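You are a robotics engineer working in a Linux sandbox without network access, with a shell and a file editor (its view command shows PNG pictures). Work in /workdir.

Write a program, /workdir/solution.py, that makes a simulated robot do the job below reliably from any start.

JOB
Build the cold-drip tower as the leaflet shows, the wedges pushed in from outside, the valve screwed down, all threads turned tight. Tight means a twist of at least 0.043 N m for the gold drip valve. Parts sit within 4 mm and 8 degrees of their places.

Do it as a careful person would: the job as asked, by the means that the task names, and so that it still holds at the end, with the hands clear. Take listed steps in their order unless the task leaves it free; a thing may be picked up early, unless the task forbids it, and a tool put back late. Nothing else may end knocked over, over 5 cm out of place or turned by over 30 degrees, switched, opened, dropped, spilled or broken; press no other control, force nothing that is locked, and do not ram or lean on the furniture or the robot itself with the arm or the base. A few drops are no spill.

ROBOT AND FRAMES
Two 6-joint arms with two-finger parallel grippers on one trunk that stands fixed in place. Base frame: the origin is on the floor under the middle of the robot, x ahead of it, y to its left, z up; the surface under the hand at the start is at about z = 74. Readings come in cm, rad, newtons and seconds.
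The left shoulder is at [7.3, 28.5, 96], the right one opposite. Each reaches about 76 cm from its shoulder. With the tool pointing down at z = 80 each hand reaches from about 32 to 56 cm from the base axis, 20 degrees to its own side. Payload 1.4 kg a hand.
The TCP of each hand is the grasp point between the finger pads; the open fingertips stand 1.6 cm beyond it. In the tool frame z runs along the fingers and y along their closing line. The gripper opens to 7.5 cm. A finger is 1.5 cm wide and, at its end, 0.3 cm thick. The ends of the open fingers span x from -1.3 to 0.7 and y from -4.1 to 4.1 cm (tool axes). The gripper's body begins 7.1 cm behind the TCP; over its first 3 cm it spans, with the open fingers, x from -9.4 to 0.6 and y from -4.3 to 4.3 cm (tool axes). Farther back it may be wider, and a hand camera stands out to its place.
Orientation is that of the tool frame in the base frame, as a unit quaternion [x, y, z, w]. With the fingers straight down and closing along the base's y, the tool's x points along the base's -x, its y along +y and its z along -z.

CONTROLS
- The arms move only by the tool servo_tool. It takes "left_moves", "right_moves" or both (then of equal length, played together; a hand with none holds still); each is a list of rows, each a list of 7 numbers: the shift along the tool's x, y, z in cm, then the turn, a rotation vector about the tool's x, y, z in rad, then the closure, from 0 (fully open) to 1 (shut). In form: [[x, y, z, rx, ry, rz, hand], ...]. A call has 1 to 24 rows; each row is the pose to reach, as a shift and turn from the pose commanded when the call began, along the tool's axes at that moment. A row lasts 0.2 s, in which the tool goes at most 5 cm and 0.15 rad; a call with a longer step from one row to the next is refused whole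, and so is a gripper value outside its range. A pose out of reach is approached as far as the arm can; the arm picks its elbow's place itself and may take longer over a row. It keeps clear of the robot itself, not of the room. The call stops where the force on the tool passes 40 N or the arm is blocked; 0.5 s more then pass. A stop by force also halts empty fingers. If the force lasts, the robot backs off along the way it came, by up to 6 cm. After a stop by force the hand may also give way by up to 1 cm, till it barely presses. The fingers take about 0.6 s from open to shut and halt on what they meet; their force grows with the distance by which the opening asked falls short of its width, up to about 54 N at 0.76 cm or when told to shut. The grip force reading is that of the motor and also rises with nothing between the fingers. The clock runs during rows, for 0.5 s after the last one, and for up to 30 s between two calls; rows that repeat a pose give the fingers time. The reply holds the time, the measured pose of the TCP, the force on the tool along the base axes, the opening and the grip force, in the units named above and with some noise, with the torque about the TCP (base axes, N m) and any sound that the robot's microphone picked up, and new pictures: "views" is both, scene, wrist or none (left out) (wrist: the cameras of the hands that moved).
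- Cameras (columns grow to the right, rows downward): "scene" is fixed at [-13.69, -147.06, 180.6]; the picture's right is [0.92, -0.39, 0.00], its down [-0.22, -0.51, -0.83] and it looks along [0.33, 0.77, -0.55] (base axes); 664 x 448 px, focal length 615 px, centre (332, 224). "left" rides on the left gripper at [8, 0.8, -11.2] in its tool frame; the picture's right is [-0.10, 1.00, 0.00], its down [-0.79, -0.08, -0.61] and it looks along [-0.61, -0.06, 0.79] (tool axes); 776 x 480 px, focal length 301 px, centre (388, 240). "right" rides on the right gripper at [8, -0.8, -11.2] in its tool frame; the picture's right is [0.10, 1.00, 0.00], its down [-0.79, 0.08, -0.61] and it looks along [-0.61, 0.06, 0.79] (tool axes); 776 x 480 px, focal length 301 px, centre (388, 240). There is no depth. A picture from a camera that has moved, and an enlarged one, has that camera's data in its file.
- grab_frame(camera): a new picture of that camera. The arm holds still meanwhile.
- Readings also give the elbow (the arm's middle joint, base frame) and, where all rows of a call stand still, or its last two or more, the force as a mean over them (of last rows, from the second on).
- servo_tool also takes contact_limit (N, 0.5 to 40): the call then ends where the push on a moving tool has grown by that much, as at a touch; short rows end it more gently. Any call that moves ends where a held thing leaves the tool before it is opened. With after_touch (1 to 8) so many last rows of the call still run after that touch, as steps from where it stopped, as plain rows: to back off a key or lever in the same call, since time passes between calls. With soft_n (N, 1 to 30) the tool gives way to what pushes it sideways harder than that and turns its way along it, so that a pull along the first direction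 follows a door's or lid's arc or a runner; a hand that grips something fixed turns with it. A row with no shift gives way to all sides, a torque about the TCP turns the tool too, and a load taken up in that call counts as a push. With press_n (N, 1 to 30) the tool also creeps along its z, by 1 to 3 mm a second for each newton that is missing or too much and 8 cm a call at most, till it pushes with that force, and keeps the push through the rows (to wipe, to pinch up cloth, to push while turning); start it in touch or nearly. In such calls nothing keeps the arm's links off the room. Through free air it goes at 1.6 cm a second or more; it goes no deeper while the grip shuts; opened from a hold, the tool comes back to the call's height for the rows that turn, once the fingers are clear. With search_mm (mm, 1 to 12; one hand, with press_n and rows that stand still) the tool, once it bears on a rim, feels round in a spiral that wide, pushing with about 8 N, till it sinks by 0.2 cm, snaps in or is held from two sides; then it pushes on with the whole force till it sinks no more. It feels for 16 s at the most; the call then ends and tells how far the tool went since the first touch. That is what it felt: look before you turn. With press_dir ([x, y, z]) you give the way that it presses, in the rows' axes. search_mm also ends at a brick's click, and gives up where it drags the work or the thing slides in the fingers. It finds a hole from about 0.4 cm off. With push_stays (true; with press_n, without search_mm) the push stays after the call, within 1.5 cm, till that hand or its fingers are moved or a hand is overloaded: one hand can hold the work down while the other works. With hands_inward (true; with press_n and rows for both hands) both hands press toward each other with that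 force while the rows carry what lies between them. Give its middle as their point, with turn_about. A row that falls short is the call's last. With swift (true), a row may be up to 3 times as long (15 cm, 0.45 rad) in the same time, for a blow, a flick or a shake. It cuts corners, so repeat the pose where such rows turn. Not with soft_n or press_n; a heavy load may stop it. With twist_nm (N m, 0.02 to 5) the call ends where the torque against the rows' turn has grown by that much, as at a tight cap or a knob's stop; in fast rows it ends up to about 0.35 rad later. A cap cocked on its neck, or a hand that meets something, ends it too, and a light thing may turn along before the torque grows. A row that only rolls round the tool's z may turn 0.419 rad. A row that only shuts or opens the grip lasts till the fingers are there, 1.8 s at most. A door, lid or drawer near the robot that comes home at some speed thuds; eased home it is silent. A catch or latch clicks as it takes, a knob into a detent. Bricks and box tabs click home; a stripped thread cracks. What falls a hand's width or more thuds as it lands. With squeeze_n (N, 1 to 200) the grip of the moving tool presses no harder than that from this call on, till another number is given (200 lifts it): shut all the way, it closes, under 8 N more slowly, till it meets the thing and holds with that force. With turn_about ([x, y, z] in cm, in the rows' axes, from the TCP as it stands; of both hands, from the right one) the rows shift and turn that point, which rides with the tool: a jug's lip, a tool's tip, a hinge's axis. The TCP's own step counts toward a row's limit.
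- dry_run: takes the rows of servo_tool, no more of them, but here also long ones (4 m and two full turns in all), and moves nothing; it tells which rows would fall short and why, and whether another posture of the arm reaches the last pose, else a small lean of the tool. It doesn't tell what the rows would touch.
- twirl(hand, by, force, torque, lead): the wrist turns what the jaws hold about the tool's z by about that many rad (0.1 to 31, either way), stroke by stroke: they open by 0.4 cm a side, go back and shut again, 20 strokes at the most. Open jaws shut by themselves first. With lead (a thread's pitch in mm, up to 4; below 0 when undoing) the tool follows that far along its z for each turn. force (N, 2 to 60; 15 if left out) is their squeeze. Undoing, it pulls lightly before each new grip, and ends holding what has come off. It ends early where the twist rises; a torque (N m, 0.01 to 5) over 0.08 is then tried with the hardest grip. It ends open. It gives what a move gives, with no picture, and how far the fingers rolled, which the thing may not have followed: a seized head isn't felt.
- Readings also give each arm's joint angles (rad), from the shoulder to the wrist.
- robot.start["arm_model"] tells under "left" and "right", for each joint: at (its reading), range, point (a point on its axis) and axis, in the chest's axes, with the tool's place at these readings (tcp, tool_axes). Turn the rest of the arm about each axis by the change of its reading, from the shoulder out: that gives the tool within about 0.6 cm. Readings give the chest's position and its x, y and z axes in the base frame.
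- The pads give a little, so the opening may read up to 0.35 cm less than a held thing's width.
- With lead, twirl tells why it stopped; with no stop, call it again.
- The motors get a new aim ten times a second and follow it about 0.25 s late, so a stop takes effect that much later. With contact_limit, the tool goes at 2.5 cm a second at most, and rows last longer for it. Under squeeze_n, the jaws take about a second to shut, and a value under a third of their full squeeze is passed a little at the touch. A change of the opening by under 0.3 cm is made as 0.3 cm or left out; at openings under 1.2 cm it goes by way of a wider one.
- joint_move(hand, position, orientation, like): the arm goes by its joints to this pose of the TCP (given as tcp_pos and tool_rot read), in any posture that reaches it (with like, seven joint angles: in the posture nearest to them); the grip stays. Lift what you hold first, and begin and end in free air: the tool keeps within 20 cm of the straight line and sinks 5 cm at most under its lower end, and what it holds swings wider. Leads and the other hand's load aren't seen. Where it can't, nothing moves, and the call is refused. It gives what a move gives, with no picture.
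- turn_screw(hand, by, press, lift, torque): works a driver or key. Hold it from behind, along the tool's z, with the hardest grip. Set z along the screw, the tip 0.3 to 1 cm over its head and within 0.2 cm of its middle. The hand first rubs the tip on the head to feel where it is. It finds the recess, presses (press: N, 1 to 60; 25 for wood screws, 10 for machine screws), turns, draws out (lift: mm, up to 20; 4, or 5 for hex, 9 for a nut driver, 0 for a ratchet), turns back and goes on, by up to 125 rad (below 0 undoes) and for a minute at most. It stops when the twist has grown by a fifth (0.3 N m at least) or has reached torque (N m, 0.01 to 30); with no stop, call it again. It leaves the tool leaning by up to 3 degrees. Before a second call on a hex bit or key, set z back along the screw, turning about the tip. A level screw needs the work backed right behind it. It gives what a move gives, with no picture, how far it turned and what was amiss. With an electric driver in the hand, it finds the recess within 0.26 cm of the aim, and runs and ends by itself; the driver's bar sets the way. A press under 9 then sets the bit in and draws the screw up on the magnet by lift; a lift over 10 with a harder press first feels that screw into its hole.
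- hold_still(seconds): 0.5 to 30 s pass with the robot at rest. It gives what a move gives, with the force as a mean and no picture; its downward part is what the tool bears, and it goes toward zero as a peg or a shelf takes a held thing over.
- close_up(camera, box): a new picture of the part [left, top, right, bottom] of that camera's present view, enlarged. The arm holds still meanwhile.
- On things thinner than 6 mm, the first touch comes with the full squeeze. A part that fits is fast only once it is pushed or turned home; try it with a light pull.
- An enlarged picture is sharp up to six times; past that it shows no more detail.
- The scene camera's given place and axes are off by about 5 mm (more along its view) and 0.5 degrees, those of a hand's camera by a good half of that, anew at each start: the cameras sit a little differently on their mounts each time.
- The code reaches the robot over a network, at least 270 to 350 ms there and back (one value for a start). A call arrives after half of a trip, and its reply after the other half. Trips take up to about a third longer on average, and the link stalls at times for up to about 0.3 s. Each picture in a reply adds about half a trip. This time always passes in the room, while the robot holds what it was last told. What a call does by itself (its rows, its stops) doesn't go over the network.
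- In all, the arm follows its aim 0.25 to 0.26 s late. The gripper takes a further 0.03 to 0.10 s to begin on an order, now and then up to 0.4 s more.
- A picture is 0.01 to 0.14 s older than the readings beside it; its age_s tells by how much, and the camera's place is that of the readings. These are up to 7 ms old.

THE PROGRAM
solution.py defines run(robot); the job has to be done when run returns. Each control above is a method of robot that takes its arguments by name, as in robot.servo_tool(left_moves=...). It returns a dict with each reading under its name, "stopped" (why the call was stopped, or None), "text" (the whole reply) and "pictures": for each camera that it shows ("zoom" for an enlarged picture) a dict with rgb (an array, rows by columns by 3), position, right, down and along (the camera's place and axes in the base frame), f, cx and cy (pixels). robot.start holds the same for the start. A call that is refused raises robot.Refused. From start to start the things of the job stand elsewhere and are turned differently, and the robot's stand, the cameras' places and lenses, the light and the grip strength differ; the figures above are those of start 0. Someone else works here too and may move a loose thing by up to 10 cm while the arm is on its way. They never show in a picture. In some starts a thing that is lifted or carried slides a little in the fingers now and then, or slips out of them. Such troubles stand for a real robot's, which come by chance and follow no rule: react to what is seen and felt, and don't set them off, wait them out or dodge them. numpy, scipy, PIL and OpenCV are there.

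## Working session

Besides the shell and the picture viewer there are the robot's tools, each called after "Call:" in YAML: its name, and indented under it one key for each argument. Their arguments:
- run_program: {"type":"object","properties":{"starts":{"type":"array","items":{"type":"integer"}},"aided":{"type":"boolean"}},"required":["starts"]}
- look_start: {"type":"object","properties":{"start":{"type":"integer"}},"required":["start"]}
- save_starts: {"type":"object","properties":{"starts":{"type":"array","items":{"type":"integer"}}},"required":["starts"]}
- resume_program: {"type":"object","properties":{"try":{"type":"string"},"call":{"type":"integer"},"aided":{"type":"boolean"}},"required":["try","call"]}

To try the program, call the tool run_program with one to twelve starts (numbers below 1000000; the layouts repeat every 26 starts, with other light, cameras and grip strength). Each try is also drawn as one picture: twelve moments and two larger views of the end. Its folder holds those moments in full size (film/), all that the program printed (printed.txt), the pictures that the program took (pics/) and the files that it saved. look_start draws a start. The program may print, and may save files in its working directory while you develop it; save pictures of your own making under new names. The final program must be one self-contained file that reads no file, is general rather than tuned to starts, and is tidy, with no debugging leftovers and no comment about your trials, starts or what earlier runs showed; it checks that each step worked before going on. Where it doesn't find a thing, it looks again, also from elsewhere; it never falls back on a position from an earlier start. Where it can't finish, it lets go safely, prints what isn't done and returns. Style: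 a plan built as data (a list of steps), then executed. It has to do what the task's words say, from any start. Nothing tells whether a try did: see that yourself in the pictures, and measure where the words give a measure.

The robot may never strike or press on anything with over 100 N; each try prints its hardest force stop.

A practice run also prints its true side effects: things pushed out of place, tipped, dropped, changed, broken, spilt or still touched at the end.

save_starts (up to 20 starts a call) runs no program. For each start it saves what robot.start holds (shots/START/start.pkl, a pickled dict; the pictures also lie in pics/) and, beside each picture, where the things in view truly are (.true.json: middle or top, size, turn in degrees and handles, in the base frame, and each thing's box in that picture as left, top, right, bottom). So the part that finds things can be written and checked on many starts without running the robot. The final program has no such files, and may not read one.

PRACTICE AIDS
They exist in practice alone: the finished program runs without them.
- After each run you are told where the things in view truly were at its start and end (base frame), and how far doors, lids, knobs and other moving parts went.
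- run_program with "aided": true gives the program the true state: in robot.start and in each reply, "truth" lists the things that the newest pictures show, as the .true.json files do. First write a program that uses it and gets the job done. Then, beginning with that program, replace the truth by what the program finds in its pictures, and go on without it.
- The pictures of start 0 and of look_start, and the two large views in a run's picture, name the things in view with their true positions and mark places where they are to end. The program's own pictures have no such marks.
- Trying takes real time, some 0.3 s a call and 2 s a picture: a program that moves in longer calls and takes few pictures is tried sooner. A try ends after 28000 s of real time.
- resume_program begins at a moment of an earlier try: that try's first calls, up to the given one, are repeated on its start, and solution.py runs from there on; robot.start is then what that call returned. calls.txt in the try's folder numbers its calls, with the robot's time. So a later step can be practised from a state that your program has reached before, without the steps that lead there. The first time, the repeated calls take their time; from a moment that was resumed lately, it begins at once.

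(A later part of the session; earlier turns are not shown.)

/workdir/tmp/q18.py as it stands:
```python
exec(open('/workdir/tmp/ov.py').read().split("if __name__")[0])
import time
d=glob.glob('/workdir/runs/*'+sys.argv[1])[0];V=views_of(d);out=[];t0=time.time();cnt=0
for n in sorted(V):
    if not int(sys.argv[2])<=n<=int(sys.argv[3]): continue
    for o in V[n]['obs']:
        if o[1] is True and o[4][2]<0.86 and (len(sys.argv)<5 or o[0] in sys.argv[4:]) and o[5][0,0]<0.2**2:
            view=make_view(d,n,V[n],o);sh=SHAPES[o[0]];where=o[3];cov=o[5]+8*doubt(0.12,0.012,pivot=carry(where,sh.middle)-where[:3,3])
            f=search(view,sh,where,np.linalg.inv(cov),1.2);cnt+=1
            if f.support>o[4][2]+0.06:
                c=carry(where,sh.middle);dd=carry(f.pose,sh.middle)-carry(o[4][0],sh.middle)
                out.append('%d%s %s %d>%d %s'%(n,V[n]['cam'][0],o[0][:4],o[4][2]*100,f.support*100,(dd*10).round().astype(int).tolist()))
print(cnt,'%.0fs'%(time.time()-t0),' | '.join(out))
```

```bash
cd /workdir && cat src/55_world.py
```

```text
# ---------------------------------------------------------------- watching the table

def camera_pose(picture):
    axes = np.array([picture['right'], picture['down'], picture['along']]).T
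    return pose(picture['position'], Rotation.from_matrix(axes).as_matrix())


class Camera(Node):
    def __init__(self, name, picture, belief, parent, local, covariance):
        super().__init__(belief, parent, local, covariance)
        self.name = name
        self.lens = {'rgb': np.zeros_like(picture['rgb']), **{key: picture[key] for key in ('f', 'cx', 'cy')}}


class Thing(Node):
    SLOT_PLAY = np.diag([1.0, 1.5, 0.2, 0.3, 1.3, 1.0]) ** 2
    SLOT_HOLD = np.diag(np.array([0.25, 0.15, 0.04, 0.007, 1.0, 0.06]) ** -2)

    def __init__(self, belief, kind, where, covariance):
        super().__init__(belief, None, where, covariance)
        self.kind, self.shape, self.slot = kind, SHAPES[kind], None
        self.first_ray, self.credit, self.certain = None, 0.0, kind == 'leaflet'

    def loosen(self, covariance):
        """Adds doubt; an upright that stands in its slot can do little else than lean along the tower."""
        axes = np.kron(np.eye(2), self.pose[:3, :3])
        super().loosen(covariance if self.slot is None else covariance[4, 4] * axes @ self.SLOT_PLAY @ axes.T)

    def jostle(self):
        """Allows for a part's being brushed by the next; an upright then falls back to how it rests in its slot."""
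        self.loosen(doubt(0.015, 0.0015))
        if self.slot is not None:
            slope = np.eye(len(self.belief.covariance))[self.part]
            self.belief.update(slope, self.SLOT_HOLD, self.SLOT_HOLD @ difference(self.slot, self.local))

    def witness(self, view, support):
        """Notes a fit; a thing is certain once it has fitted well and has been seen from two sides."""
        self.credit = max(self.credit, support)
        self.certain = self.certain or self.shows_anew(view) and self.credit > (0.42 if self.shape.clear else 0.7)

    def shows_anew(self, view):
        """Whether a view could make the thing certain, by showing it from another side than it was found from."""
        return not self.certain and unit(self.middle - view.camera[:3, 3]) @ self.first_ray < 0.97

    @property
    def middle(self):
        return carry(self.pose, self.shape.middle)

    @property
    def corners(self):
        return carry(self.pose, self.shape.corners)

    def surroundings(self, gap=1.5):
        return carry(self.pose, self.shape.corners + gap * np.sign(self.shape.corners - self.shape.middle))


class World:
    """The robot and the things around it, as far as they are known."""

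    def __init__(self, robot):
        self.robot, self.belief, self.things, self.placed = robot, Belief(), [], {}
        self.random = np.random.default_rng(0)
        self.arms = self.left, self.right = [Arm(self, side, robot.start) for side in ('left', 'right')]
        self.last_seen, self.site, self.area, picture = {}, None, None, robot.start['pictures']['scene']
        self.scene = Camera('scene', picture, self.belief, None, camera_pose(picture), doubt(0.7, 0.008))

    def call(self, control, **arguments):
        reply = getattr(self.robot, control)(**arguments)
        for arm in self.arms if 'left_joint angles' in reply else ():
            arm.read(reply)
        return reply

    def other(self, arm):
        return self.left if arm is self.right else self.right

    def all(self, kind):
        return [thing for thing in self.things if thing.kind == kind]

    def poses(self):
        return {name: thing.pose for name, thing in self.placed.items()}

    def forget(self, thing):
        self.things.remove(thing)
        self.last_seen[thing.kind] = thing.middle

    def missing(self):
        """The kinds of which not all are known for certain."""
        return [kind for kind in KINDS if sum(thing.certain for thing in self.all(kind)) < KINDS[kind].count]

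    def within(self, points, beyond=0.0):
        """Whether points lie over the part of the table that things were seen on."""
        return (np.abs(points[..., :2] - self.area.mean(0)) < np.ptp(self.area, axis=0) / 2 + beyond).all((-1, -2))

    def strays(self, where):
        """Whether a pose lies too far to the side of the known things to be on their table."""
        return len(self.things) > 10 and abs(where[1, 3] - np.median([thing.middle[1] for thing in self.things])) > 70

    def view(self, camera, picture):
        """A view with the robot's own parts marked as standing in the way."""
        for arm in self.arms:
            if arm.camera is camera:
                arm.read_picture(picture)
        view = View(picture, camera.pose)
        view.source = camera
        for arm in self.arms:
            if arm.camera is camera:
                pieces = [[*FINGER_BACK[:2], *FINGER_PAD[:3], (-2.6, 0, -1.125)],
                          [*FINGER_BACK[1:], (0.65, 0, -7), (-9.9, 0, -5.1), (-9.9, 2.3, -7), (-2.6, 0, -1.125)]]
                for half in [half for piece in pieces for half in np.split(both_fingers(piece, arm.opening), 2)]:
                    view.cover(carry(arm.pose, half), view.mask)
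                view.cover(carry(arm.pose, list(itertools.product((-9.6, 0.9), (-5.2, 5.2), (-5.9, -14)))), view.mask)
                view.mask = cv2.dilate(view.mask, np.ones((5 + 2 * int(view.focal / 300),) * 2, np.uint8))
            else:
                centres, radii = arm.balls(arm.joints)
                view.balls = np.vstack([view.balls, np.column_stack([centres[0], np.maximum(radii, 0.3) + 0.1])])
        return view

    def picture(self, camera, points=None, most=4.0):
        """A new view, enlarged on these points."""
        whole = View(camera.lens, camera.pose)
        pixels = np.clip(whole.project(points)[0] if points is not None else [(0, 0), whole.size], 0, whole.size)
        share = np.clip(((pixels.max(0) - pixels.min(0) + 16) / whole.size).max(), 1 / most, 1)
        if share > 0.85:
            return self.view(camera, self.call('grab_frame', camera=camera.name)['pictures'][camera.name])
        corner = np.clip((pixels.max(0) + pixels.min(0) - share * whole.size) / 2, 0, (1 - share) * whole.size)
        return self.close_up(camera, [*corner, *(corner + share * whole.size)])

    def close_up(self, camera, part):
        return self.view(camera, self.call('close_up', camera=camera.name, box=[int(value) for value in part])['pictures']['zoom'])

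    def fit(self, view, shape, where, covariance, ignored=None):
        """Fits a shape whose pose, as the view's camera sees it, has this covariance."""
        view.camera = view.source.pose
        view.solids = [(thing.shape, thing.pose) for thing in self.things if thing is not ignored]
        ray = unit(carry(where, shape.middle) - view.camera[:3, 3])
        slopes = np.array([np.hstack([np.eye(3), -skew(offset)]) for offset in shape.corners @ where[:3, :3].T])
        slopes = (np.eye(3) - np.outer(ray, ray)) @ slopes
        reach = 2.2 * np.sqrt(np.trace(slopes @ covariance @ slopes.swapaxes(1, 2), axis1=1, axis2=2).mean())
        prior = np.linalg.inv(covariance + 1e-8 * np.eye(6))
        if reach < 0.7:
            return fit_pose(view, shape, where, prior, reach / 2), prior
        span = 0 if shape.round and lean_of(where) < 0.5 else min(int(np.sqrt(covariance[5, 5]) * shape.radius * 4), 6)
        return search(view, shape, where, prior, min(reach, 8.0), np.arange(-span, span + 1) * 0.45 / shape.radius), prior

    def observe(self, view, thing, leeway, least):
        """Corrects the belief by a thing's edges if they have the least support; tells that support, or None if it is out of sight."""
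        where = thing.pose
        slope = thing.slope(where[:3, 3]) - view.source.slope(where[:3, 3])
        expected = slope @ self.belief.covariance @ slope.T
        moved = leeway ** 2 * doubt(0.12, 0.012, pivot=thing.middle - where[:3, 3])
        fit, prior = self.fit(view, thing.shape, where, expected + moved, thing)
        if fit.length < (2 if fit.share > 0.1 else 6):
            return None
        if fit.support < least:
            return fit.support
        pull = (fit.information + prior) @ difference(fit.pose, where)
        tight = expected @ np.linalg.inv(np.eye(6) + fit.information @ expected)
        if pull @ (np.linalg.inv(fit.information + prior) - tight) @ pull > 20:
            seen_from_aside = isinstance(thing.parent, Tool) and thing.parent is not view.source.parent
            thing.loosen(moved / (9 if seen_from_aside else 1))
            if seen_from_aside:
                thing.parent.unsettle(0.004 * leeway)
            elif isinstance(thing.parent, Thing):
                thing.parent.loosen(leeway ** 2 * doubt(0.12, 1e-3, rise=1e-3, yaw=0.012))
        self.belief.update(slope, fit.information, pull)
        if fit.share > 0.4:
            thing.witness(view, fit.support)
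        return fit.support

    def follow(self, view, thing, leeways=(1, 3, 7), lenience=0.0):
        """Observes a thing with more and more leeway for its having moved; a fit farther off has to be clearly better.

        Tells whether it was seen, or None if it is out of sight."""
        least = 0.4 if thing.shape.clear or thing.kind == 'basket' else 0.5
        needed = least - lenience
        for leeway in leeways:
            support = self.observe(view, thing, leeway, needed)
            if support is None or support >= needed:
                return None if support is None else True
            needed = max(needed, least + 0.06, support + 0.16)
        return False

    def evidence(self, view, thing):
        """How much of a thing's outline a view shows where it should be, or -1 if it shows too little of that place."""
        slope = thing.slope(thing.pose[:3, 3]) - view.source.slope(thing.pose[:3, 3])
        fit = self.fit(view, thing.shape, thing.pose, slope @ self.belief.covariance @ slope.T + doubt(0.25, 0.005, yaw=0.03), thing)[0]
        return fit.support if fit.share > 0.3 else -1.0

    def misread(self, view, thing):
        """Whether a loose thing fits a view clearly better if it points another way."""
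        first, *others = (self.fit(view, thing.shape, start, resting_doubt(thing.kind, start, 0.2, 0.05), thing)[0]
                          for start in readings(thing.kind, thing.pose))
        return any(fit.support > first.support + 0.1 and fit.support * fit.length > 1.1 * first.support * first.length for fit in others)

    def landmarks(self, view, most=8, besides=()):
        """Corrects the belief by the solid things that show best in a view; tells whether most were where they should be."""
        def shown(thing):
            pixels, depth = view.project(carry(thing.pose, thing.shape.points[::8]))
            return view.shows(pixels).sum() / depth.mean() * (3 if thing.kind == 'base' else 1)

        plain = [thing for thing in self.things if not thing.shape.clear and thing.kind != 'leaflet' and thing not in besides]
        seen = [self.follow(view, thing, (1,)) for thing in sorted(filter(shown, plain), key=shown, reverse=True)[:most]]
        return seen.count(False) <= max(seen.count(True), 1)

    def find_fingers(self, arm):
        """Calibrates a hand camera's mount by the outline of the fingers."""
        lines = [pair for line in (FINGER_BACK[:3], FINGER_PAD) for pair in zip(line, line[1:])] + [(FINGER_BACK[0], FINGER_PAD[0])]
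        shape = Shape([box(-1, 1, 1, -1, 1)], lines=both_fingers(lines, arm.opening), clear=True)
        view = self.picture(arm.camera, carry(arm.pose, list(itertools.product((0.65,), (-6, 6), (2.5, -4)))))
        view.mask[:], view.balls, where = 0, view.balls[:0], arm.pose
        prior = np.linalg.inv(arm.tool.doubt_from(arm.camera, where[:3, 3]))
        fit = search(view, shape, where, prior, 1.2)
        if fit.support > 0.6:
            slope = arm.tool.slope(where[:3, 3]) - arm.camera.slope(where[:3, 3])
            self.belief.update(slope, fit.information, (fit.information + prior) @ difference(fit.pose, where))
        return fit.support > 0.6

    def explained(self, view):
        """A mask of what the robot and the known things cover in a view."""
        taken = view.mask.copy()
        for thing in self.things:
            for piece in thing.shape.pieces:
                view.cover(carry(thing.pose, piece), taken)
        pixels, depths = view.project(view.balls[:, :3])
        for pixel, depth, radius in zip(pixels, depths, view.balls[:, 3]):
            if depth > 2 * radius:
                cv2.circle(taken, np.clip(pixel, -2e4, 2e4).astype(int).tolist(), int(radius * view.focal / depth), 1, -1)
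        return cv2.dilate(taken, np.ones((3, 3), np.uint8))

    def try_kind(self, view, kind, where, shift):
        """Fits a kind of thing near a resting pose; tells the fit and how much speaks for it, 0 if it is not there."""
        shape, slope = SHAPES[kind], view.source.slope(where[:3, 3])
        covariance = np.diag(np.diag(slope @ self.belief.covariance @ slope.T) * (0, 0, 1, 1, 1, 0))
        fit = self.fit(view, shape, where, covariance + resting_doubt(kind, where, shift, shift / shape.radius))[0]
        inside, around = likeness(view, kind, fit.pose, np.zeros((1, 3)), self.explained(view))
        plausible = inside[0] > (0.2 if shape.clear else 0.38) and around[0] > (0.75 if kind == 'wedge' and fit.support < 0.67 else 0.45)
        plausible = (plausible or shape.radius > 7 and fit.support > 0.72) and fit.share > 0.45
        if KINDS[kind].stuff == 'white':
            middle = sampled(view, 'white', carry(fit.pose, WHITE_MIDDLES[kind] * Z), view.mask, 0)
            plausible = plausible and (middle > 0.5) == (kind == 'spreader')
        plausible = plausible and fit.support > LEAST_SUPPORT.get(kind, 0.55) and self.vacant(kind, fit.pose)
        return fit, (fit.support - 0.4) * fit.length * plausible

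    def guesses(self, view, kind):
        if kind == 'upright':
            return [resting(kind, *carry(rack.pose, side * RACK_PITCH / 2 * X)[:2], yaw_of(rack.pose))
                    for rack in self.all('rack') for side in (-1, 1)]
        return sightings(view, kind, self.explained(view))

    def scan(self, view, kinds):
        """Looks for missing things in a view and confirms each by a close picture."""
        for kind in [kind for kind in kinds if kind in self.missing()]:
            shape = SHAPES[kind]
            view.camera, view.solids = view.source.pose, []
            for guess in self.guesses(view, kind):
                if kind in self.missing() and self.vacant(kind, guess) and not self.strays(guess):
                    fit = self.try_kind(view, kind, guess, 0.5)[0]
                    if fit.support > LEAST_SUPPORT.get(kind, 0.55) - 0.15 and fit.share > 0.25:
                        around = carry(fit.pose, shape.corners + 1.5 * np.sign(shape.corners - shape.middle))
                        self.confirm(self.picture(view.source, around, 6.0), kind, fit.pose)

    def vacant(self, kind, where):
        """Whether no known thing fills the place."""
        inner = carry(where, SHAPES[kind].hull)
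        return all((thing.shape.distance(carry(inverse(thing.pose), inner)) < -0.3).mean() < 0.15 and
                   np.linalg.norm(thing.middle - carry(where, SHAPES[kind].middle)) > (0.5 if 'rest' in (kind, thing.kind) else 2.5)
                   for thing in self.things)

    def confirm(self, view, kind, where):
        """Takes a sighting in, as the kind of thing that fits the view best."""
        pixel = view.project(carry(where, SHAPES[kind].middle))[0]
        options = []
        for rival in next((group for group in LOOK_ALIKE if kind in group), [kind]):
            spot = view.on_level(pixel, carry(resting(rival, 0, 0, 0), SHAPES[rival].middle)[2])
            for start in readings(rival, resting(rival, *spot[:2], yaw_of(where))):
                options.append((rival, *self.try_kind(view, rival, start, 0.3 if rival == kind else 0.6)))
        kind, fit, merit = max(options, key=lambda option: option[2])
        if merit > 0 and kind in self.missing():
            usual = resting(kind, *carry(fit.pose, SHAPES[kind].middle)[:2], yaw_of(fit.pose))
            thing = Thing(self.belief, kind, usual, resting_doubt(kind, usual, 4.0))
            slope = thing.slope(usual[:3, 3]) - view.source.slope(usual[:3, 3])
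            self.belief.update(slope, fit.information, fit.information @ difference(fit.pose, usual))
            thing.first_ray, thing.credit = unit(thing.middle - view.camera[:3, 3]), fit.support
            self.things.append(thing)

    def second_looks(self, view):
        """Looks closely at the uncertain things that a view shows from a new side, and drops those that others make needless."""
        for thing in self.things:
            if thing.shows_anew(view) and view.shows(view.project(thing.corners)[0]).mean() > 0.45:
                self.follow(self.picture(view.source, thing.surroundings(), 6.0), thing, (1, 2))
        self.things = [thing for thing in self.things if not self.strays(thing.pose)]
        self.things = [thing for thing in self.things if thing.certain or thing.kind in self.missing()]

    def search_with(self, camera):
        """Scans all that a camera sees: the whole picture, then, for small things, its parts."""
        whole = self.picture(camera)
        self.landmarks(whole)
        self.second_looks(whole)
        self.scan(whole, KINDS)
        for corner in itertools.product((0, 0.32, 0.64), repeat=2):
            small = [kind for kind in self.missing() if SHAPES[kind].radius < 7]
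            pixels = (corner + np.mgrid[0:0.36:6j, 0:0.36:6j].reshape(2, -1).T) * (whole.size - 1)
            spots = whole.on_level(pixels, TABLE)[:, :2]
            useful = ((spots > TABLE_LOW) & (spots < TABLE_HIGH)).all(1) & whole.shows(pixels, 0)
            if small and useful.mean() > 0.2:
                self.scan(self.close_up(camera, [*pixels[0], *pixels[-1]]), small)
```

```bash
cd /workdir && cat src/30_vision.py; ls runs | tail -30
```

```text
# ---------------------------------------------------------------- fitting a model to a picture

Fit = namedtuple('Fit', 'pose information support length share')
Fit.__doc__ = """A fitted pose and how well the picture fixes it; the part of the edges in sight that was found,
their length, and what share they are of the thing's edges."""


class View:
    """A picture, the pose of its camera, and the solids that may stand in the line of sight."""

    def __init__(self, picture, camera):
        self.rgb, self.camera = picture['rgb'], camera
        self.focal, self.centre = picture['f'], np.array([picture['cx'], picture['cy']]) - 0.5
        self.size = np.array(self.rgb.shape[1::-1])
        self.mask = np.zeros(self.rgb.shape[:2], np.uint8)
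        self.solids, self.balls = [], np.zeros((0, 4))
        self.levels = {}

    def level(self, scale):
        """The picture with evened-out noise, reduced by a power of two."""
        if scale not in self.levels:
            if scale == 1:
                self.levels[1] = cv2.GaussianBlur(16 * np.sqrt(self.rgb + np.float32(8)), (0, 0), 0.7)
            else:
                self.levels[scale] = cv2.pyrDown(self.level(scale // 2))
        return self.levels[scale]

    @cached_property
    def grain(self):
        """The size of the steps in colour that the noise makes."""
        pixels = (np.mgrid[0.05:0.95:20j, 0.05:0.95:20j].reshape(2, -1).T) * self.size + np.random.default_rng(0).uniform(size=(400, 2))
        return np.median(self.steps(pixels, np.tile((0.8, 0.6), (400, 1)), 0, 1))

    def project(self, points):
        """Pixels and depths of points."""
        local = (points - self.camera[:3, 3]) @ self.camera[:3, :3]
        depth = np.maximum(local[..., 2], 1e-3)
        return self.centre + self.focal * local[..., :2] / depth[..., None], depth

    def on_level(self, pixels, height):
        """Where the rays of these pixels meet a level plane."""
        flat = (np.asarray(pixels, float) - self.centre) / self.focal
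        rays = np.concatenate([flat, np.ones_like(flat[..., :1])], -1) @ self.camera[:3, :3].T
        return self.camera[:3, 3] + rays * (height - self.camera[2, 3]) / np.minimum(rays[..., 2:], -1e-3)

    def shows(self, pixels, margin=4):
        inside = ((pixels >= margin) & (pixels < self.size - margin)).all(-1)
        index = np.clip(pixels, 0, self.size - 1).astype(int)
        return inside & (self.mask[index[..., 1], index[..., 0]] == 0)

    def edges(self, shape, where, gap=4.0, most=320):
        """Visible edge points of a shape, in its frame and about gap pixels apart, their tangents, and the edges' length."""
        eye = carry(inverse(where), self.camera[:3, 3])
        points, tangents = map(np.vstack, zip((shape.points, shape.tangents), shape.outline(eye)))
        shown = np.flatnonzero(self.shows(self.project(carry(where, points))[0]))
        apart = shape.SPACING * self.focal / np.linalg.norm(eye - shape.middle)
        stride = max(1, int(gap / apart), len(shown) // (2 * most))
        points, tangents = points[shown[::stride]], tangents[shown[::stride]]
        keep = ~shape.hides(points, eye) & (np.abs((unit(points - eye) * tangents).sum(1)) < 0.96)
        outer = carry(where, points)
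        rays = unit(outer - self.camera[:3, 3])
        for other, there in self.solids:
            offset = carry(there, other.middle) - self.camera[:3, 3]
            near = keep & (offset @ offset - (rays @ offset) ** 2 < other.radius ** 2)
            if near.any():
                back = inverse(there)
                keep[near] = ~other.hides(carry(back, outer[near]), carry(back, self.camera[:3, 3]))
        offsets = self.balls[:, :3] - self.camera[:3, 3]
        along = rays @ offsets.T
        within = self.balls[:, 3] ** 2 - (offsets ** 2).sum(1) + along ** 2
        length = np.linalg.norm(outer - self.camera[:3, 3], axis=1)[:, None]
        keep &= ~((within > 0) & (along > 0) & (along - np.sqrt(np.abs(within)) < length)).any(1)
        return points[keep], tangents[keep], keep.sum() * stride * shape.SPACING

    def whole_length(self, shape, where):
        """The length of the edges that would show with nothing in the way."""
        eye = carry(inverse(where), self.camera[:3, 3])
        points = np.vstack([shape.points, shape.outline(eye)[0]])[::7]
        return (~shape.hides(points, eye)).sum() * 7 * shape.SPACING

    def cover(self, points, mask):
        """Marks the hull of points in a mask."""
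        pixels, depth = self.project(points)
        if depth.min() > 0.5:
            cv2.fillConvexPoly(mask, cv2.convexHull(np.clip(pixels, -2e4, 2e4).astype(np.int32)), 1)

    def normals(self, shape, where, points, tangents):
        """Pixels of edge points, the edges' normals in the picture, and how far the points move along these
        for a nudge and for a likely error of the shape's size along each axis."""
        outer = carry(where, points)
        pixels, depth = self.project(outer)
        along = unit(self.project(outer + 0.01 * tangents @ where[:3, :3].T)[0] - pixels)
        normal = along[:, ::-1] * (-1, 1)
        flat = (pixels - self.centre) / self.focal
        pull = np.column_stack([normal, -(normal * flat).sum(1)]) @ self.camera[:3, :3].T * (self.focal / depth)[:, None]
        swelling = pull @ where[:3, :3] * np.sign(points - shape.middle)
        if shape.round:
            swelling[:, :2] = (pull @ where[:3, :3] * unit(points * (1, 1, 0))).sum(1, keepdims=True) * (1, 0)
        return pixels, normal, np.hstack([pull, cross(outer - where[:3, 3], pull), swelling * (0.02 + 0.2 * depth / self.focal)[:, None]])

    def steps(self, pixels, normal, reach, scale):
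        """How sharply the colour changes across each edge, pixel by pixel within reach of it."""
        across = np.arange(-reach - 2, reach + 3)[None, :, None] * normal[:, None] + pixels[:, None] / scale
        along = (normal[:, ::-1] * (-1.5, 1.5))[:, None]
        places = np.vstack([across - along, across, across + along]).astype(np.float32)
        colours = cv2.remap(self.level(scale), places, None, cv2.INTER_LINEAR, borderMode=cv2.BORDER_REPLICATE)
        colours = colours.reshape(3, len(pixels), -1, 3).mean(0)
        return np.sqrt(((colours[:, 2:] - colours[:, :-2]) ** 2).mean(2)) / 2


def nearest_edges(steps, spread):
    """For each row of steps, the offset and the strength of the likeliest edge."""
    middle, before, after = steps[:, 1:-1], steps[:, :-2], steps[:, 2:]
    offsets = np.arange(middle.shape[1]) - middle.shape[1] // 2
    peaks = (middle >= before) & (middle > after)
    merit = peaks * np.maximum(middle - 0.5, 0) / (middle + 4) * np.exp(-0.5 * (offsets / spread) ** 2)
    rows, best = np.arange(len(steps)), merit.argmax(1)
    a, b, c = before[rows, best], middle[rows, best], after[rows, best]
    return offsets[best] + np.clip(0.5 * (a - c) / np.minimum(a - 2 * b + c, -1e-6), -0.5, 0.5), b * (merit[rows, best] > 0)


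def rivals(spots, normal, points, tangents, reach, blur):
    """Which edge points were matched to the same spot in the picture as a point of another edge, far behind or before it."""
    i, j = cKDTree(spots).query_pairs(np.hypot(reach, blur), output_type='ndarray').T
    same = (np.abs(((spots[i] - spots[j]) * normal[i]).sum(1)) < blur) & (np.abs((normal[i] * normal[j]).sum(1)) > 0.97)
    same &= np.linalg.norm(cross(points[i] - points[j], tangents[i]), axis=1) > 0.7
    return np.isin(np.arange(len(spots)), [i[same], j[same]])


def size_aside(information):
    """The information about a pose that is left if the shape's size is in doubt."""
    return information[:6, :6] - information[:6, 6:] @ np.linalg.solve(information[6:, 6:] + np.eye(3), information[6:, :6])


def fit_pose(view, shape, start, prior, slack=0.3, centre=None):
    """Fits a shape to a view from a start that is within slack of the truth.

    prior is the information about the pose, which holds around centre (the start if left out)."""
    where, centre, prior = start, start if centre is None else centre, block_diag(prior, np.eye(3))
    pixels_per_cm = view.focal / np.linalg.norm(carry(start, shape.middle) - view.camera[:3, 3])
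    spread = max(slack * pixels_per_cm, 2.0)
    for spread in np.geomspace(spread, 1.3, 3 + int(2 * np.log2(spread / 1.3))):
        scale = 2 ** int(np.clip(np.log2(spread / 2.5), 0, 3))
        points, tangents, length = view.edges(shape, where, gap=max(4.0, 2.0 * scale))
        if len(points) < 10:
            return Fit(start, np.zeros((6, 6)), 0.0, 0.0, 0.0)
        pixels, normal, slope = view.normals(shape, where, points, tangents)
        offset, strength = nearest_edges(view.steps(pixels, normal, int(2 * spread / scale) + 1, scale), spread / scale)
        offset, step = offset * scale, np.zeros(9)
        trust = np.minimum(strength / 3, 1) * min(1.0, 25 / len(points)) / ((0.35 * spread) ** 2 + (0.025 * pixels_per_cm) ** 2)
        spots, apart = pixels + normal * offset[:, None], length / len(points)
        trust *= ~rivals(spots, normal, points, tangents, apart * pixels_per_cm, 1.2 * scale)
        away = np.pad(difference(centre, where), (0, 3))
        for width in (1.5, 0.8, 0.5, 0.5):
            weight = trust / (1 + ((offset - slope @ step) / (width * spread)) ** 2) ** 2
            information = slope.T @ (slope * weight[:, None])
            step = np.linalg.solve(information + prior, slope.T @ (weight * offset) + prior @ away)
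        where = nudged(where, step[:6])
    found = (np.abs(offset - slope @ step) < max(1.0, 0.035 * pixels_per_cm)) & (strength > max(1.0, 3 * view.grain))
    spots = np.where(found[:, None], spots, pixels)
    weight = 1 / (cdist(spots, spots) <= 0.55 * apart * pixels_per_cm).sum(1)
    share = (len(points) >= 20) * length / view.whole_length(shape, where)
    return Fit(where, size_aside(information), weight @ found / weight.sum(), weight.sum() * apart, share)


def edge_maps(view, scale):
    """For eight directions of an edge's normal, how strong such an edge is at or near each pixel."""
    key = 'edges', scale
    if key not in view.levels:
        image = view.level(scale)
        gx, gy = cv2.Sobel(image, cv2.CV_32F, 1, 0) / 8, cv2.Sobel(image, cv2.CV_32F, 0, 1) / 8
        xx, xy, yy = (cv2.GaussianBlur(cv2.transform(p, np.full((1, 3), 1 / 3)), (0, 0), 0.7) for p in (gx * gx, gx * gy, gy * gy))
        maps = []
        for a in np.arange(8) * np.pi / 8:
            contrast = np.sqrt(np.maximum((xx - yy) * np.float32(np.cos(2 * a)) + xy * np.float32(2 * np.sin(2 * a)) - 0.7 * (xx + yy), 0) / 0.3)
            maps.append(cv2.GaussianBlur(contrast / (contrast + 2), (0, 0), 0.8))
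        view.levels[key] = (np.array(maps) * 255).astype(np.uint8)
    return view.levels[key]


def match(view, shape, where, shifts, scale):
    """How well the shape's edges meet the picture's, for each shift of its pose."""
    points, tangents, _ = view.edges(shape, where, gap=3.0 * scale, most=90)
    if len(points) < 10:
        return np.zeros(len(shifts))
    normal = view.normals(shape, where, points, tangents)[1]
    bins = np.round(np.arctan2(normal[:, 1], normal[:, 0]) * 8 / np.pi).astype(int) % 8
    maps = edge_maps(view, scale)
    index = view.project(carry(where, points)[None] + shifts[:, None])[0] / scale + 0.5
    columns, rows = (np.clip(index[..., i], 0, maps.shape[2 - i] - 1).astype(int) for i in (0, 1))
    inside = (index > 0).all(2) & (index < maps.shape[:0:-1]).all(2)
    return np.where(inside, maps[bins, rows, columns], 50).mean(1) / 255


def search(view, shape, start, prior, reach, yaws=(0.0,), tries=2):
    """Looks for a shape within reach of a start pose, across the line of sight, and fits it."""
    ray = carry(start, shape.middle) - view.camera[:3, 3]
    pixel = np.linalg.norm(ray) / view.focal
    scale = 2 ** int(np.clip(np.log2(reach / pixel / 7), 0, np.clip(np.log2(shape.radius / pixel / 12), 0, 3)))
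    sideways = unit(cross(ray, Z) + 1e-3 * X)
    onward = cross(Z, sideways) / max(abs(unit(ray)[2]), 0.4) if abs(unit(ray)[2]) > 0.3 else unit(cross(sideways, ray))
    grid = np.arange(-int(reach / pixel / scale), int(reach / pixel / scale) + 1, max(1, int(reach / pixel / scale / 14))) * pixel * scale
    shifts = (grid[:, None, None] * sideways + grid[None, :, None] * onward).reshape(-1, 3)
    starts = [about(carry(start, shape.middle), Z * yaw) @ start for yaw in yaws]
    scores = np.array([match(view, shape, s, shifts, scale) for s in starts])
    fits = []
    for _ in range(tries):
        i, j = np.unravel_index(scores.argmax(), scores.shape)
        fits.append(fit_pose(view, shape, shifted(starts[i], shifts[j]), prior, 2.0 * pixel * scale, start))
        scores[max(i - 1, 0):i + 2, np.linalg.norm(shifts - shifts[j], axis=1) < 3 * pixel * scale] = 0
    return max(fits, key=lambda f: f.support)
031_start7
032_start10
032_start11
032_start13
032_start15
032_start3
032_start7
032_start8
032_start9
033_start10
033_start11
033_start12
033_start14
033_start16
033_start17
033_start19
033_start3
033_start8
033_start9
034_start11
035_start10
035_start11
035_start14
035_start16
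035_start17
035_start18
035_start19
035_start3
035_start8
035_start9
```

```bash
cd /workdir && (timeout 500 python3 tmp/q18.py 035_start14 100 5000 > tmp/a1.txt 2>&1 &) ; timeout 500 python3 tmp/q18.py 035_start18 100 5000 > tmp/a2.txt 2>&1; sleep 5; cut -c1-3000 tmp/a1.txt tmp/a2.txt
```

```text
525 54s 206l lid 75>84 [0, -1, -1] | 206l coll 65>90 [1, 0, 1] | 231r upri 79>88 [0, 0, 0] | 243r base 82>93 [-1, 1, 0] | 276l coll 80>87 [0, 0, 0] | 276l valv 56>71 [2, 0, -2] | 310r wedg 81>91 [0, 0, -1] | 354l base 72>95 [0, 1, 0] | 360r upri 64>95 [-1, 1, 0] | 382l stan 73>89 [0, 0, 0] | 384l cara 62>69 [-2, -3, 4] | 388l cara 70>80 [0, 1, 1] | 397l cara 65>90 [0, -8, 7] | 482r upri 84>92 [0, 0, 0] | 482r upri 85>95 [-1, -1, 0] | 518r upri 76>83 [2, 0, 5] | 521l upri 66>88 [0, 0, 1] | 521l spre 79>88 [0, 0, 0] | 525l upri 61>71 [0, 0, 1] | 530l upri 63>71 [0, 0, -1] | 544l shor 75>85 [0, -2, -1] | 554l shor 76>84 [0, -2, -1] | 559l shor 79>86 [0, -2, -1] | 569l shor 80>96 [0, -1, -1] | 575l upri 82>92 [0, 0, -1] | 595r brew 52>58 [1, 1, 0] | 616l bask 52>63 [0, 0, -1] | 664l rest 84>97 [-1, 1, -3] | 669l bask 50>58 [0, -2, -1] | 675l bask 61>69 [0, -1, 0] | 681l bask 63>70 [0, -1, 0] | 770r rack 66>100 [-2, 1, -1] | 773r long 85>91 [0, -1, 1] | 776l long 75>82 [0, 0, 0] | 820r wedg 85>92 [0, 0, 0] | 827r wedg 83>89 [0, 0, 0] | 842r wedg 77>89 [0, 0, 0] | 845r wedg 76>85 [0, 0, 0] | 848r upri 71>81 [1, 0, 0] | 855r wedg 69>80 [0, 0, 1] | 861l spre 85>92 [0, 0, 0] | 911r upri 74>81 [-2, 0, 1] | 914r wedg 83>92 [0, 0, 0] | 917r wedg 76>84 [0, 0, 0] | 949l wedg 76>93 [0, 1, 0] | 957r wedg 81>92 [0, -3, 1] | 978r rack 79>90 [-1, 0, -2] | 1033l wedg 66>91 [0, 2, 0] | 1035l long 83>93 [0, -1, -1] | 1038l long 80>93 [0, -1, -1] | 1041l blue 50>58 [1, -1, -1] | 1075l wedg 72>90 [0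, 1, 1] | 1075l wedg 72>98 [0, 0, 0] | 1088r blue 74>86 [-1, -1, 1] | 1089l blue 68>76 [0, 0, 0] | 1093l blue 65>73 [0, 0, 0] | 1120l bask 51>64 [-8, 3, -5] | 1183r upri 71>79 [0, 0, 0] | 1223r lid 55>77 [0, -2, 0] | 1235r lid 53>79 [0, -2, 0] | 1285r lid 55>74 [0, -2, 0] | 1295r lid 57>76 [0, -2, 0] | 1305r lid 55>78 [0, -2, 0] | 1324r wedg 70>84 [0, -1, 0] | 1331l wedg 76>92 [0, 0, 0] | 1333l wedg 82>91 [0, 0, 0] | 1343l long 76>87 [0, 0, 0] | 1347r bask 59>66 [0, 0, 0] | 1348r wedg 69>87 [0, -2, 2]
539 55s 170r upri 73>92 [0, 0, 0] | 204r wedg 70>77 [0, 0, 0] | 222r upri 75>82 [0, 0, 0] | 242r coll 79>86 [0, 0, 0] | 258r long 59>65 [-1, 0, 1] | 351r long 56>64 [1, 1, 3] | 399r long 57>64 [0, 0, 0] | 414l base 85>92 [0, -1, 0] | 421r base 78>86 [0, 0, 0] | 475r cara 69>98 [-1, 1, -1] | 560s upri 78>90 [-1, 1, 0] | 605r long 70>87 [1, 4, 5] | 605r wedg 59>95 [1, 4, 1] | 608r upri 71>80 [0, 1, 1] | 608r upri 70>79 [0, 1, -1] | 613r upri 70>80 [0, 1, 1] | 700r shor 65>78 [0, 0, 0] | 700r dish 57>80 [3, 0, 0] | 706l dish 53>67 [2, 1, -1] | 720l brew 40>56 [0, 1, -2] | 724r shor 78>91 [0, 0, 0] | 753r brew 75>100 [-7, 2, 0] | 756r brew 76>100 [-7, 2, 0] | 762r brew 40>55 [-2, -1, -2] | 832r bask 62>72 [0, 0, 0] | 891r upri 54>63 [0, 1, 2] | 894r upri 73>80 [0, 1, 0] | 928l upri 63>70 [0, 0, 0] | 928l upri 56>70 [-1, -3, 0] | 965l stan 76>92 [-2, -1, 0] | 970l wedg 66>72 [0, 0, 0] | 972r upri 79>89 [0, 0, 1] | 973l wedg 69>75 [0, 0, -1] | 975r upri 81>87 [0, 0, 0] | 978r long 78>85 [0, 0, 0] | 978r wedg 85>95 [0, -1, 1] | 989l wedg 75>88 [0, 0, 0] | 997l wedg 73>90 [-1, 0, 1] | 1024r wedg 81>89 [0, 1, 0] | 1038r upri 70>87 [0, -3, -1] | 1049r upri 59>72 [0, 0, 0] | 1064r wedg 85>96 [0, 0, 1] | 1068l long 79>87 [0, 0, 1] | 1076r wedg 62>81 [-5, -3, -8] | 1089l wedg 80>88 [-1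, 1, 1] | 1093l wedg 81>95 [-1, 0, 1] | 1095l wedg 85>93 [-1, 0, 1] | 1097l wedg 85>95 [0, 0, 0] | 1128r wedg 66>73 [0, -1, 0] | 1137r blue 56>65 [-2, -2, 3] | 1138l long 83>91 [0, 0, 0] | 1141l blue 53>68 [1, -1, 4] | 1151l long 75>88 [0, -1, 0] | 1156r valv 65>86 [1, 0, 2] | 1178r blue 46>69 [2, 1, 1] | 1181r blue 41>68 [1, 1, 1] | 1182l blue 69>80 [0, 1, 1] | 1193r blue 64>80 [0, 0, 2] | 1265r rest 63>71 [0, -5, -6] | 1399l wedg 59>78 [-1, 1, 1]
```

```bash
cd /workdir && cat src/40_belief.py; grep -n "unsettle" src/*.py
```

```text
# ---------------------------------------------------------------- what is known, and how well

class Trouble(Exception):
    """Something did not go as planned."""


class Blocked(Trouble):
    """An arm has no clear way, and has not moved."""


class Awkward(Trouble):
    """A part has to be put down and taken anew."""


def doubt(shift, angle, rise=None, yaw=None, pivot=(0, 0, 0)):
    """The covariance of a pose with these deviations, for turns about a pivot that is offset from its origin."""
    rise, yaw = shift if rise is None else rise, angle if yaw is None else yaw
    lever = np.eye(6)
    lever[:3, 3:] = skew(pivot)
    return lever @ np.diag(np.array([shift, shift, rise, angle, angle, yaw]) ** 2) @ lever.T


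class Belief:
    """A Kalman filter over the errors of all nodes; each node owns a slice of the covariance."""

    def __init__(self):
        self.covariance, self.nodes = np.zeros((0, 0)), []

    def add(self, node, covariance):
        part = slice(len(self.covariance), len(self.covariance) + len(covariance))
        self.covariance = np.pad(self.covariance, (0, len(covariance)))
        self.covariance[part, part] = covariance
        self.nodes.append(node)
        return part

    def replace(self, part, slope, noise):
        """The errors of one part become slope times all errors, plus noise."""
        rows = slope @ self.covariance
        self.covariance[part], self.covariance[:, part] = rows, rows.T
        self.covariance[part, part] = rows @ slope.T + noise

    def update(self, slope, information, pull):
        """Takes in a measurement of slope times the errors; pull is its information times its surprise."""
        shared = self.covariance @ slope.T
        gain = shared @ np.linalg.inv(np.eye(len(pull)) + information @ slope @ shared)
        step = gain @ pull
        self.covariance -= gain @ information @ shared.T
        self.covariance = (self.covariance + self.covariance.T) / 2 + np.diag((0.04 * step) ** 2)
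        for node in self.nodes:
            node.correct(step[node.part])


class Node:
    """A frame whose pose in its parent, or in the room, is estimated."""

    def __init__(self, belief, parent, local, covariance):
        self.belief, self.parent, self.local = belief, parent, local
        self.part = belief.add(self, covariance)

    @property
    def outer(self):
        return self.parent.pose if self.parent else np.eye(4)

    @property
    def pose(self):
        return self.outer @ self.local

    def own_slope(self, point):
        slope = np.kron(np.eye(2), self.outer[:3, :3])
        slope[:3, 3:] = skew(self.pose[:3, 3] - point) @ slope[3:, 3:]
        return slope

    def slope(self, point):
        """How this frame is nudged, about a point in the room, by each error of the belief."""
        slope = self.parent.slope(point) if self.parent else np.zeros((6, len(self.belief.covariance)))
        slope[:, self.part] += self.own_slope(point)
        return slope

    def doubt_from(self, other, point):
        """The covariance of this frame's pose as seen from another, about a point."""
        slope = self.slope(point) - other.slope(point)
        return slope @ self.belief.covariance @ slope.T

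    def correct(self, step):
        self.local = nudged(self.local, step)

    def loosen(self, covariance):
        """Adds doubt that is given in the room's axes."""
        axes = np.kron(np.eye(2), self.outer[:3, :3])
        self.belief.covariance[self.part, self.part] += axes.T @ covariance @ axes

    def attach(self, parent):
        """From now on the frame rides with another parent."""
        here = self.pose
        slope = self.slope(here[:3, 3]) - (parent.slope(here[:3, 3]) if parent else 0)
        self.parent = parent
        self.local = inverse(self.outer) @ here
        self.belief.replace(self.part, np.kron(np.eye(2), self.outer[:3, :3]).T @ slope, 0)

    def put(self, parent, where, covariance):
        """Forgets the frame's past and sets it at a pose in the room."""
        self.parent = parent
        self.local = inverse(self.outer) @ where
        self.belief.replace(self.part, np.zeros((6, len(self.belief.covariance))), 0)
        self.loosen(covariance)
src/45_arm.py:75:    def unsettle(self, angle):
src/55_world.py:164:                thing.parent.unsettle(0.004 * leeway)
src/65_handling.py:36:        arm.tool.unsettle(0.015)
```

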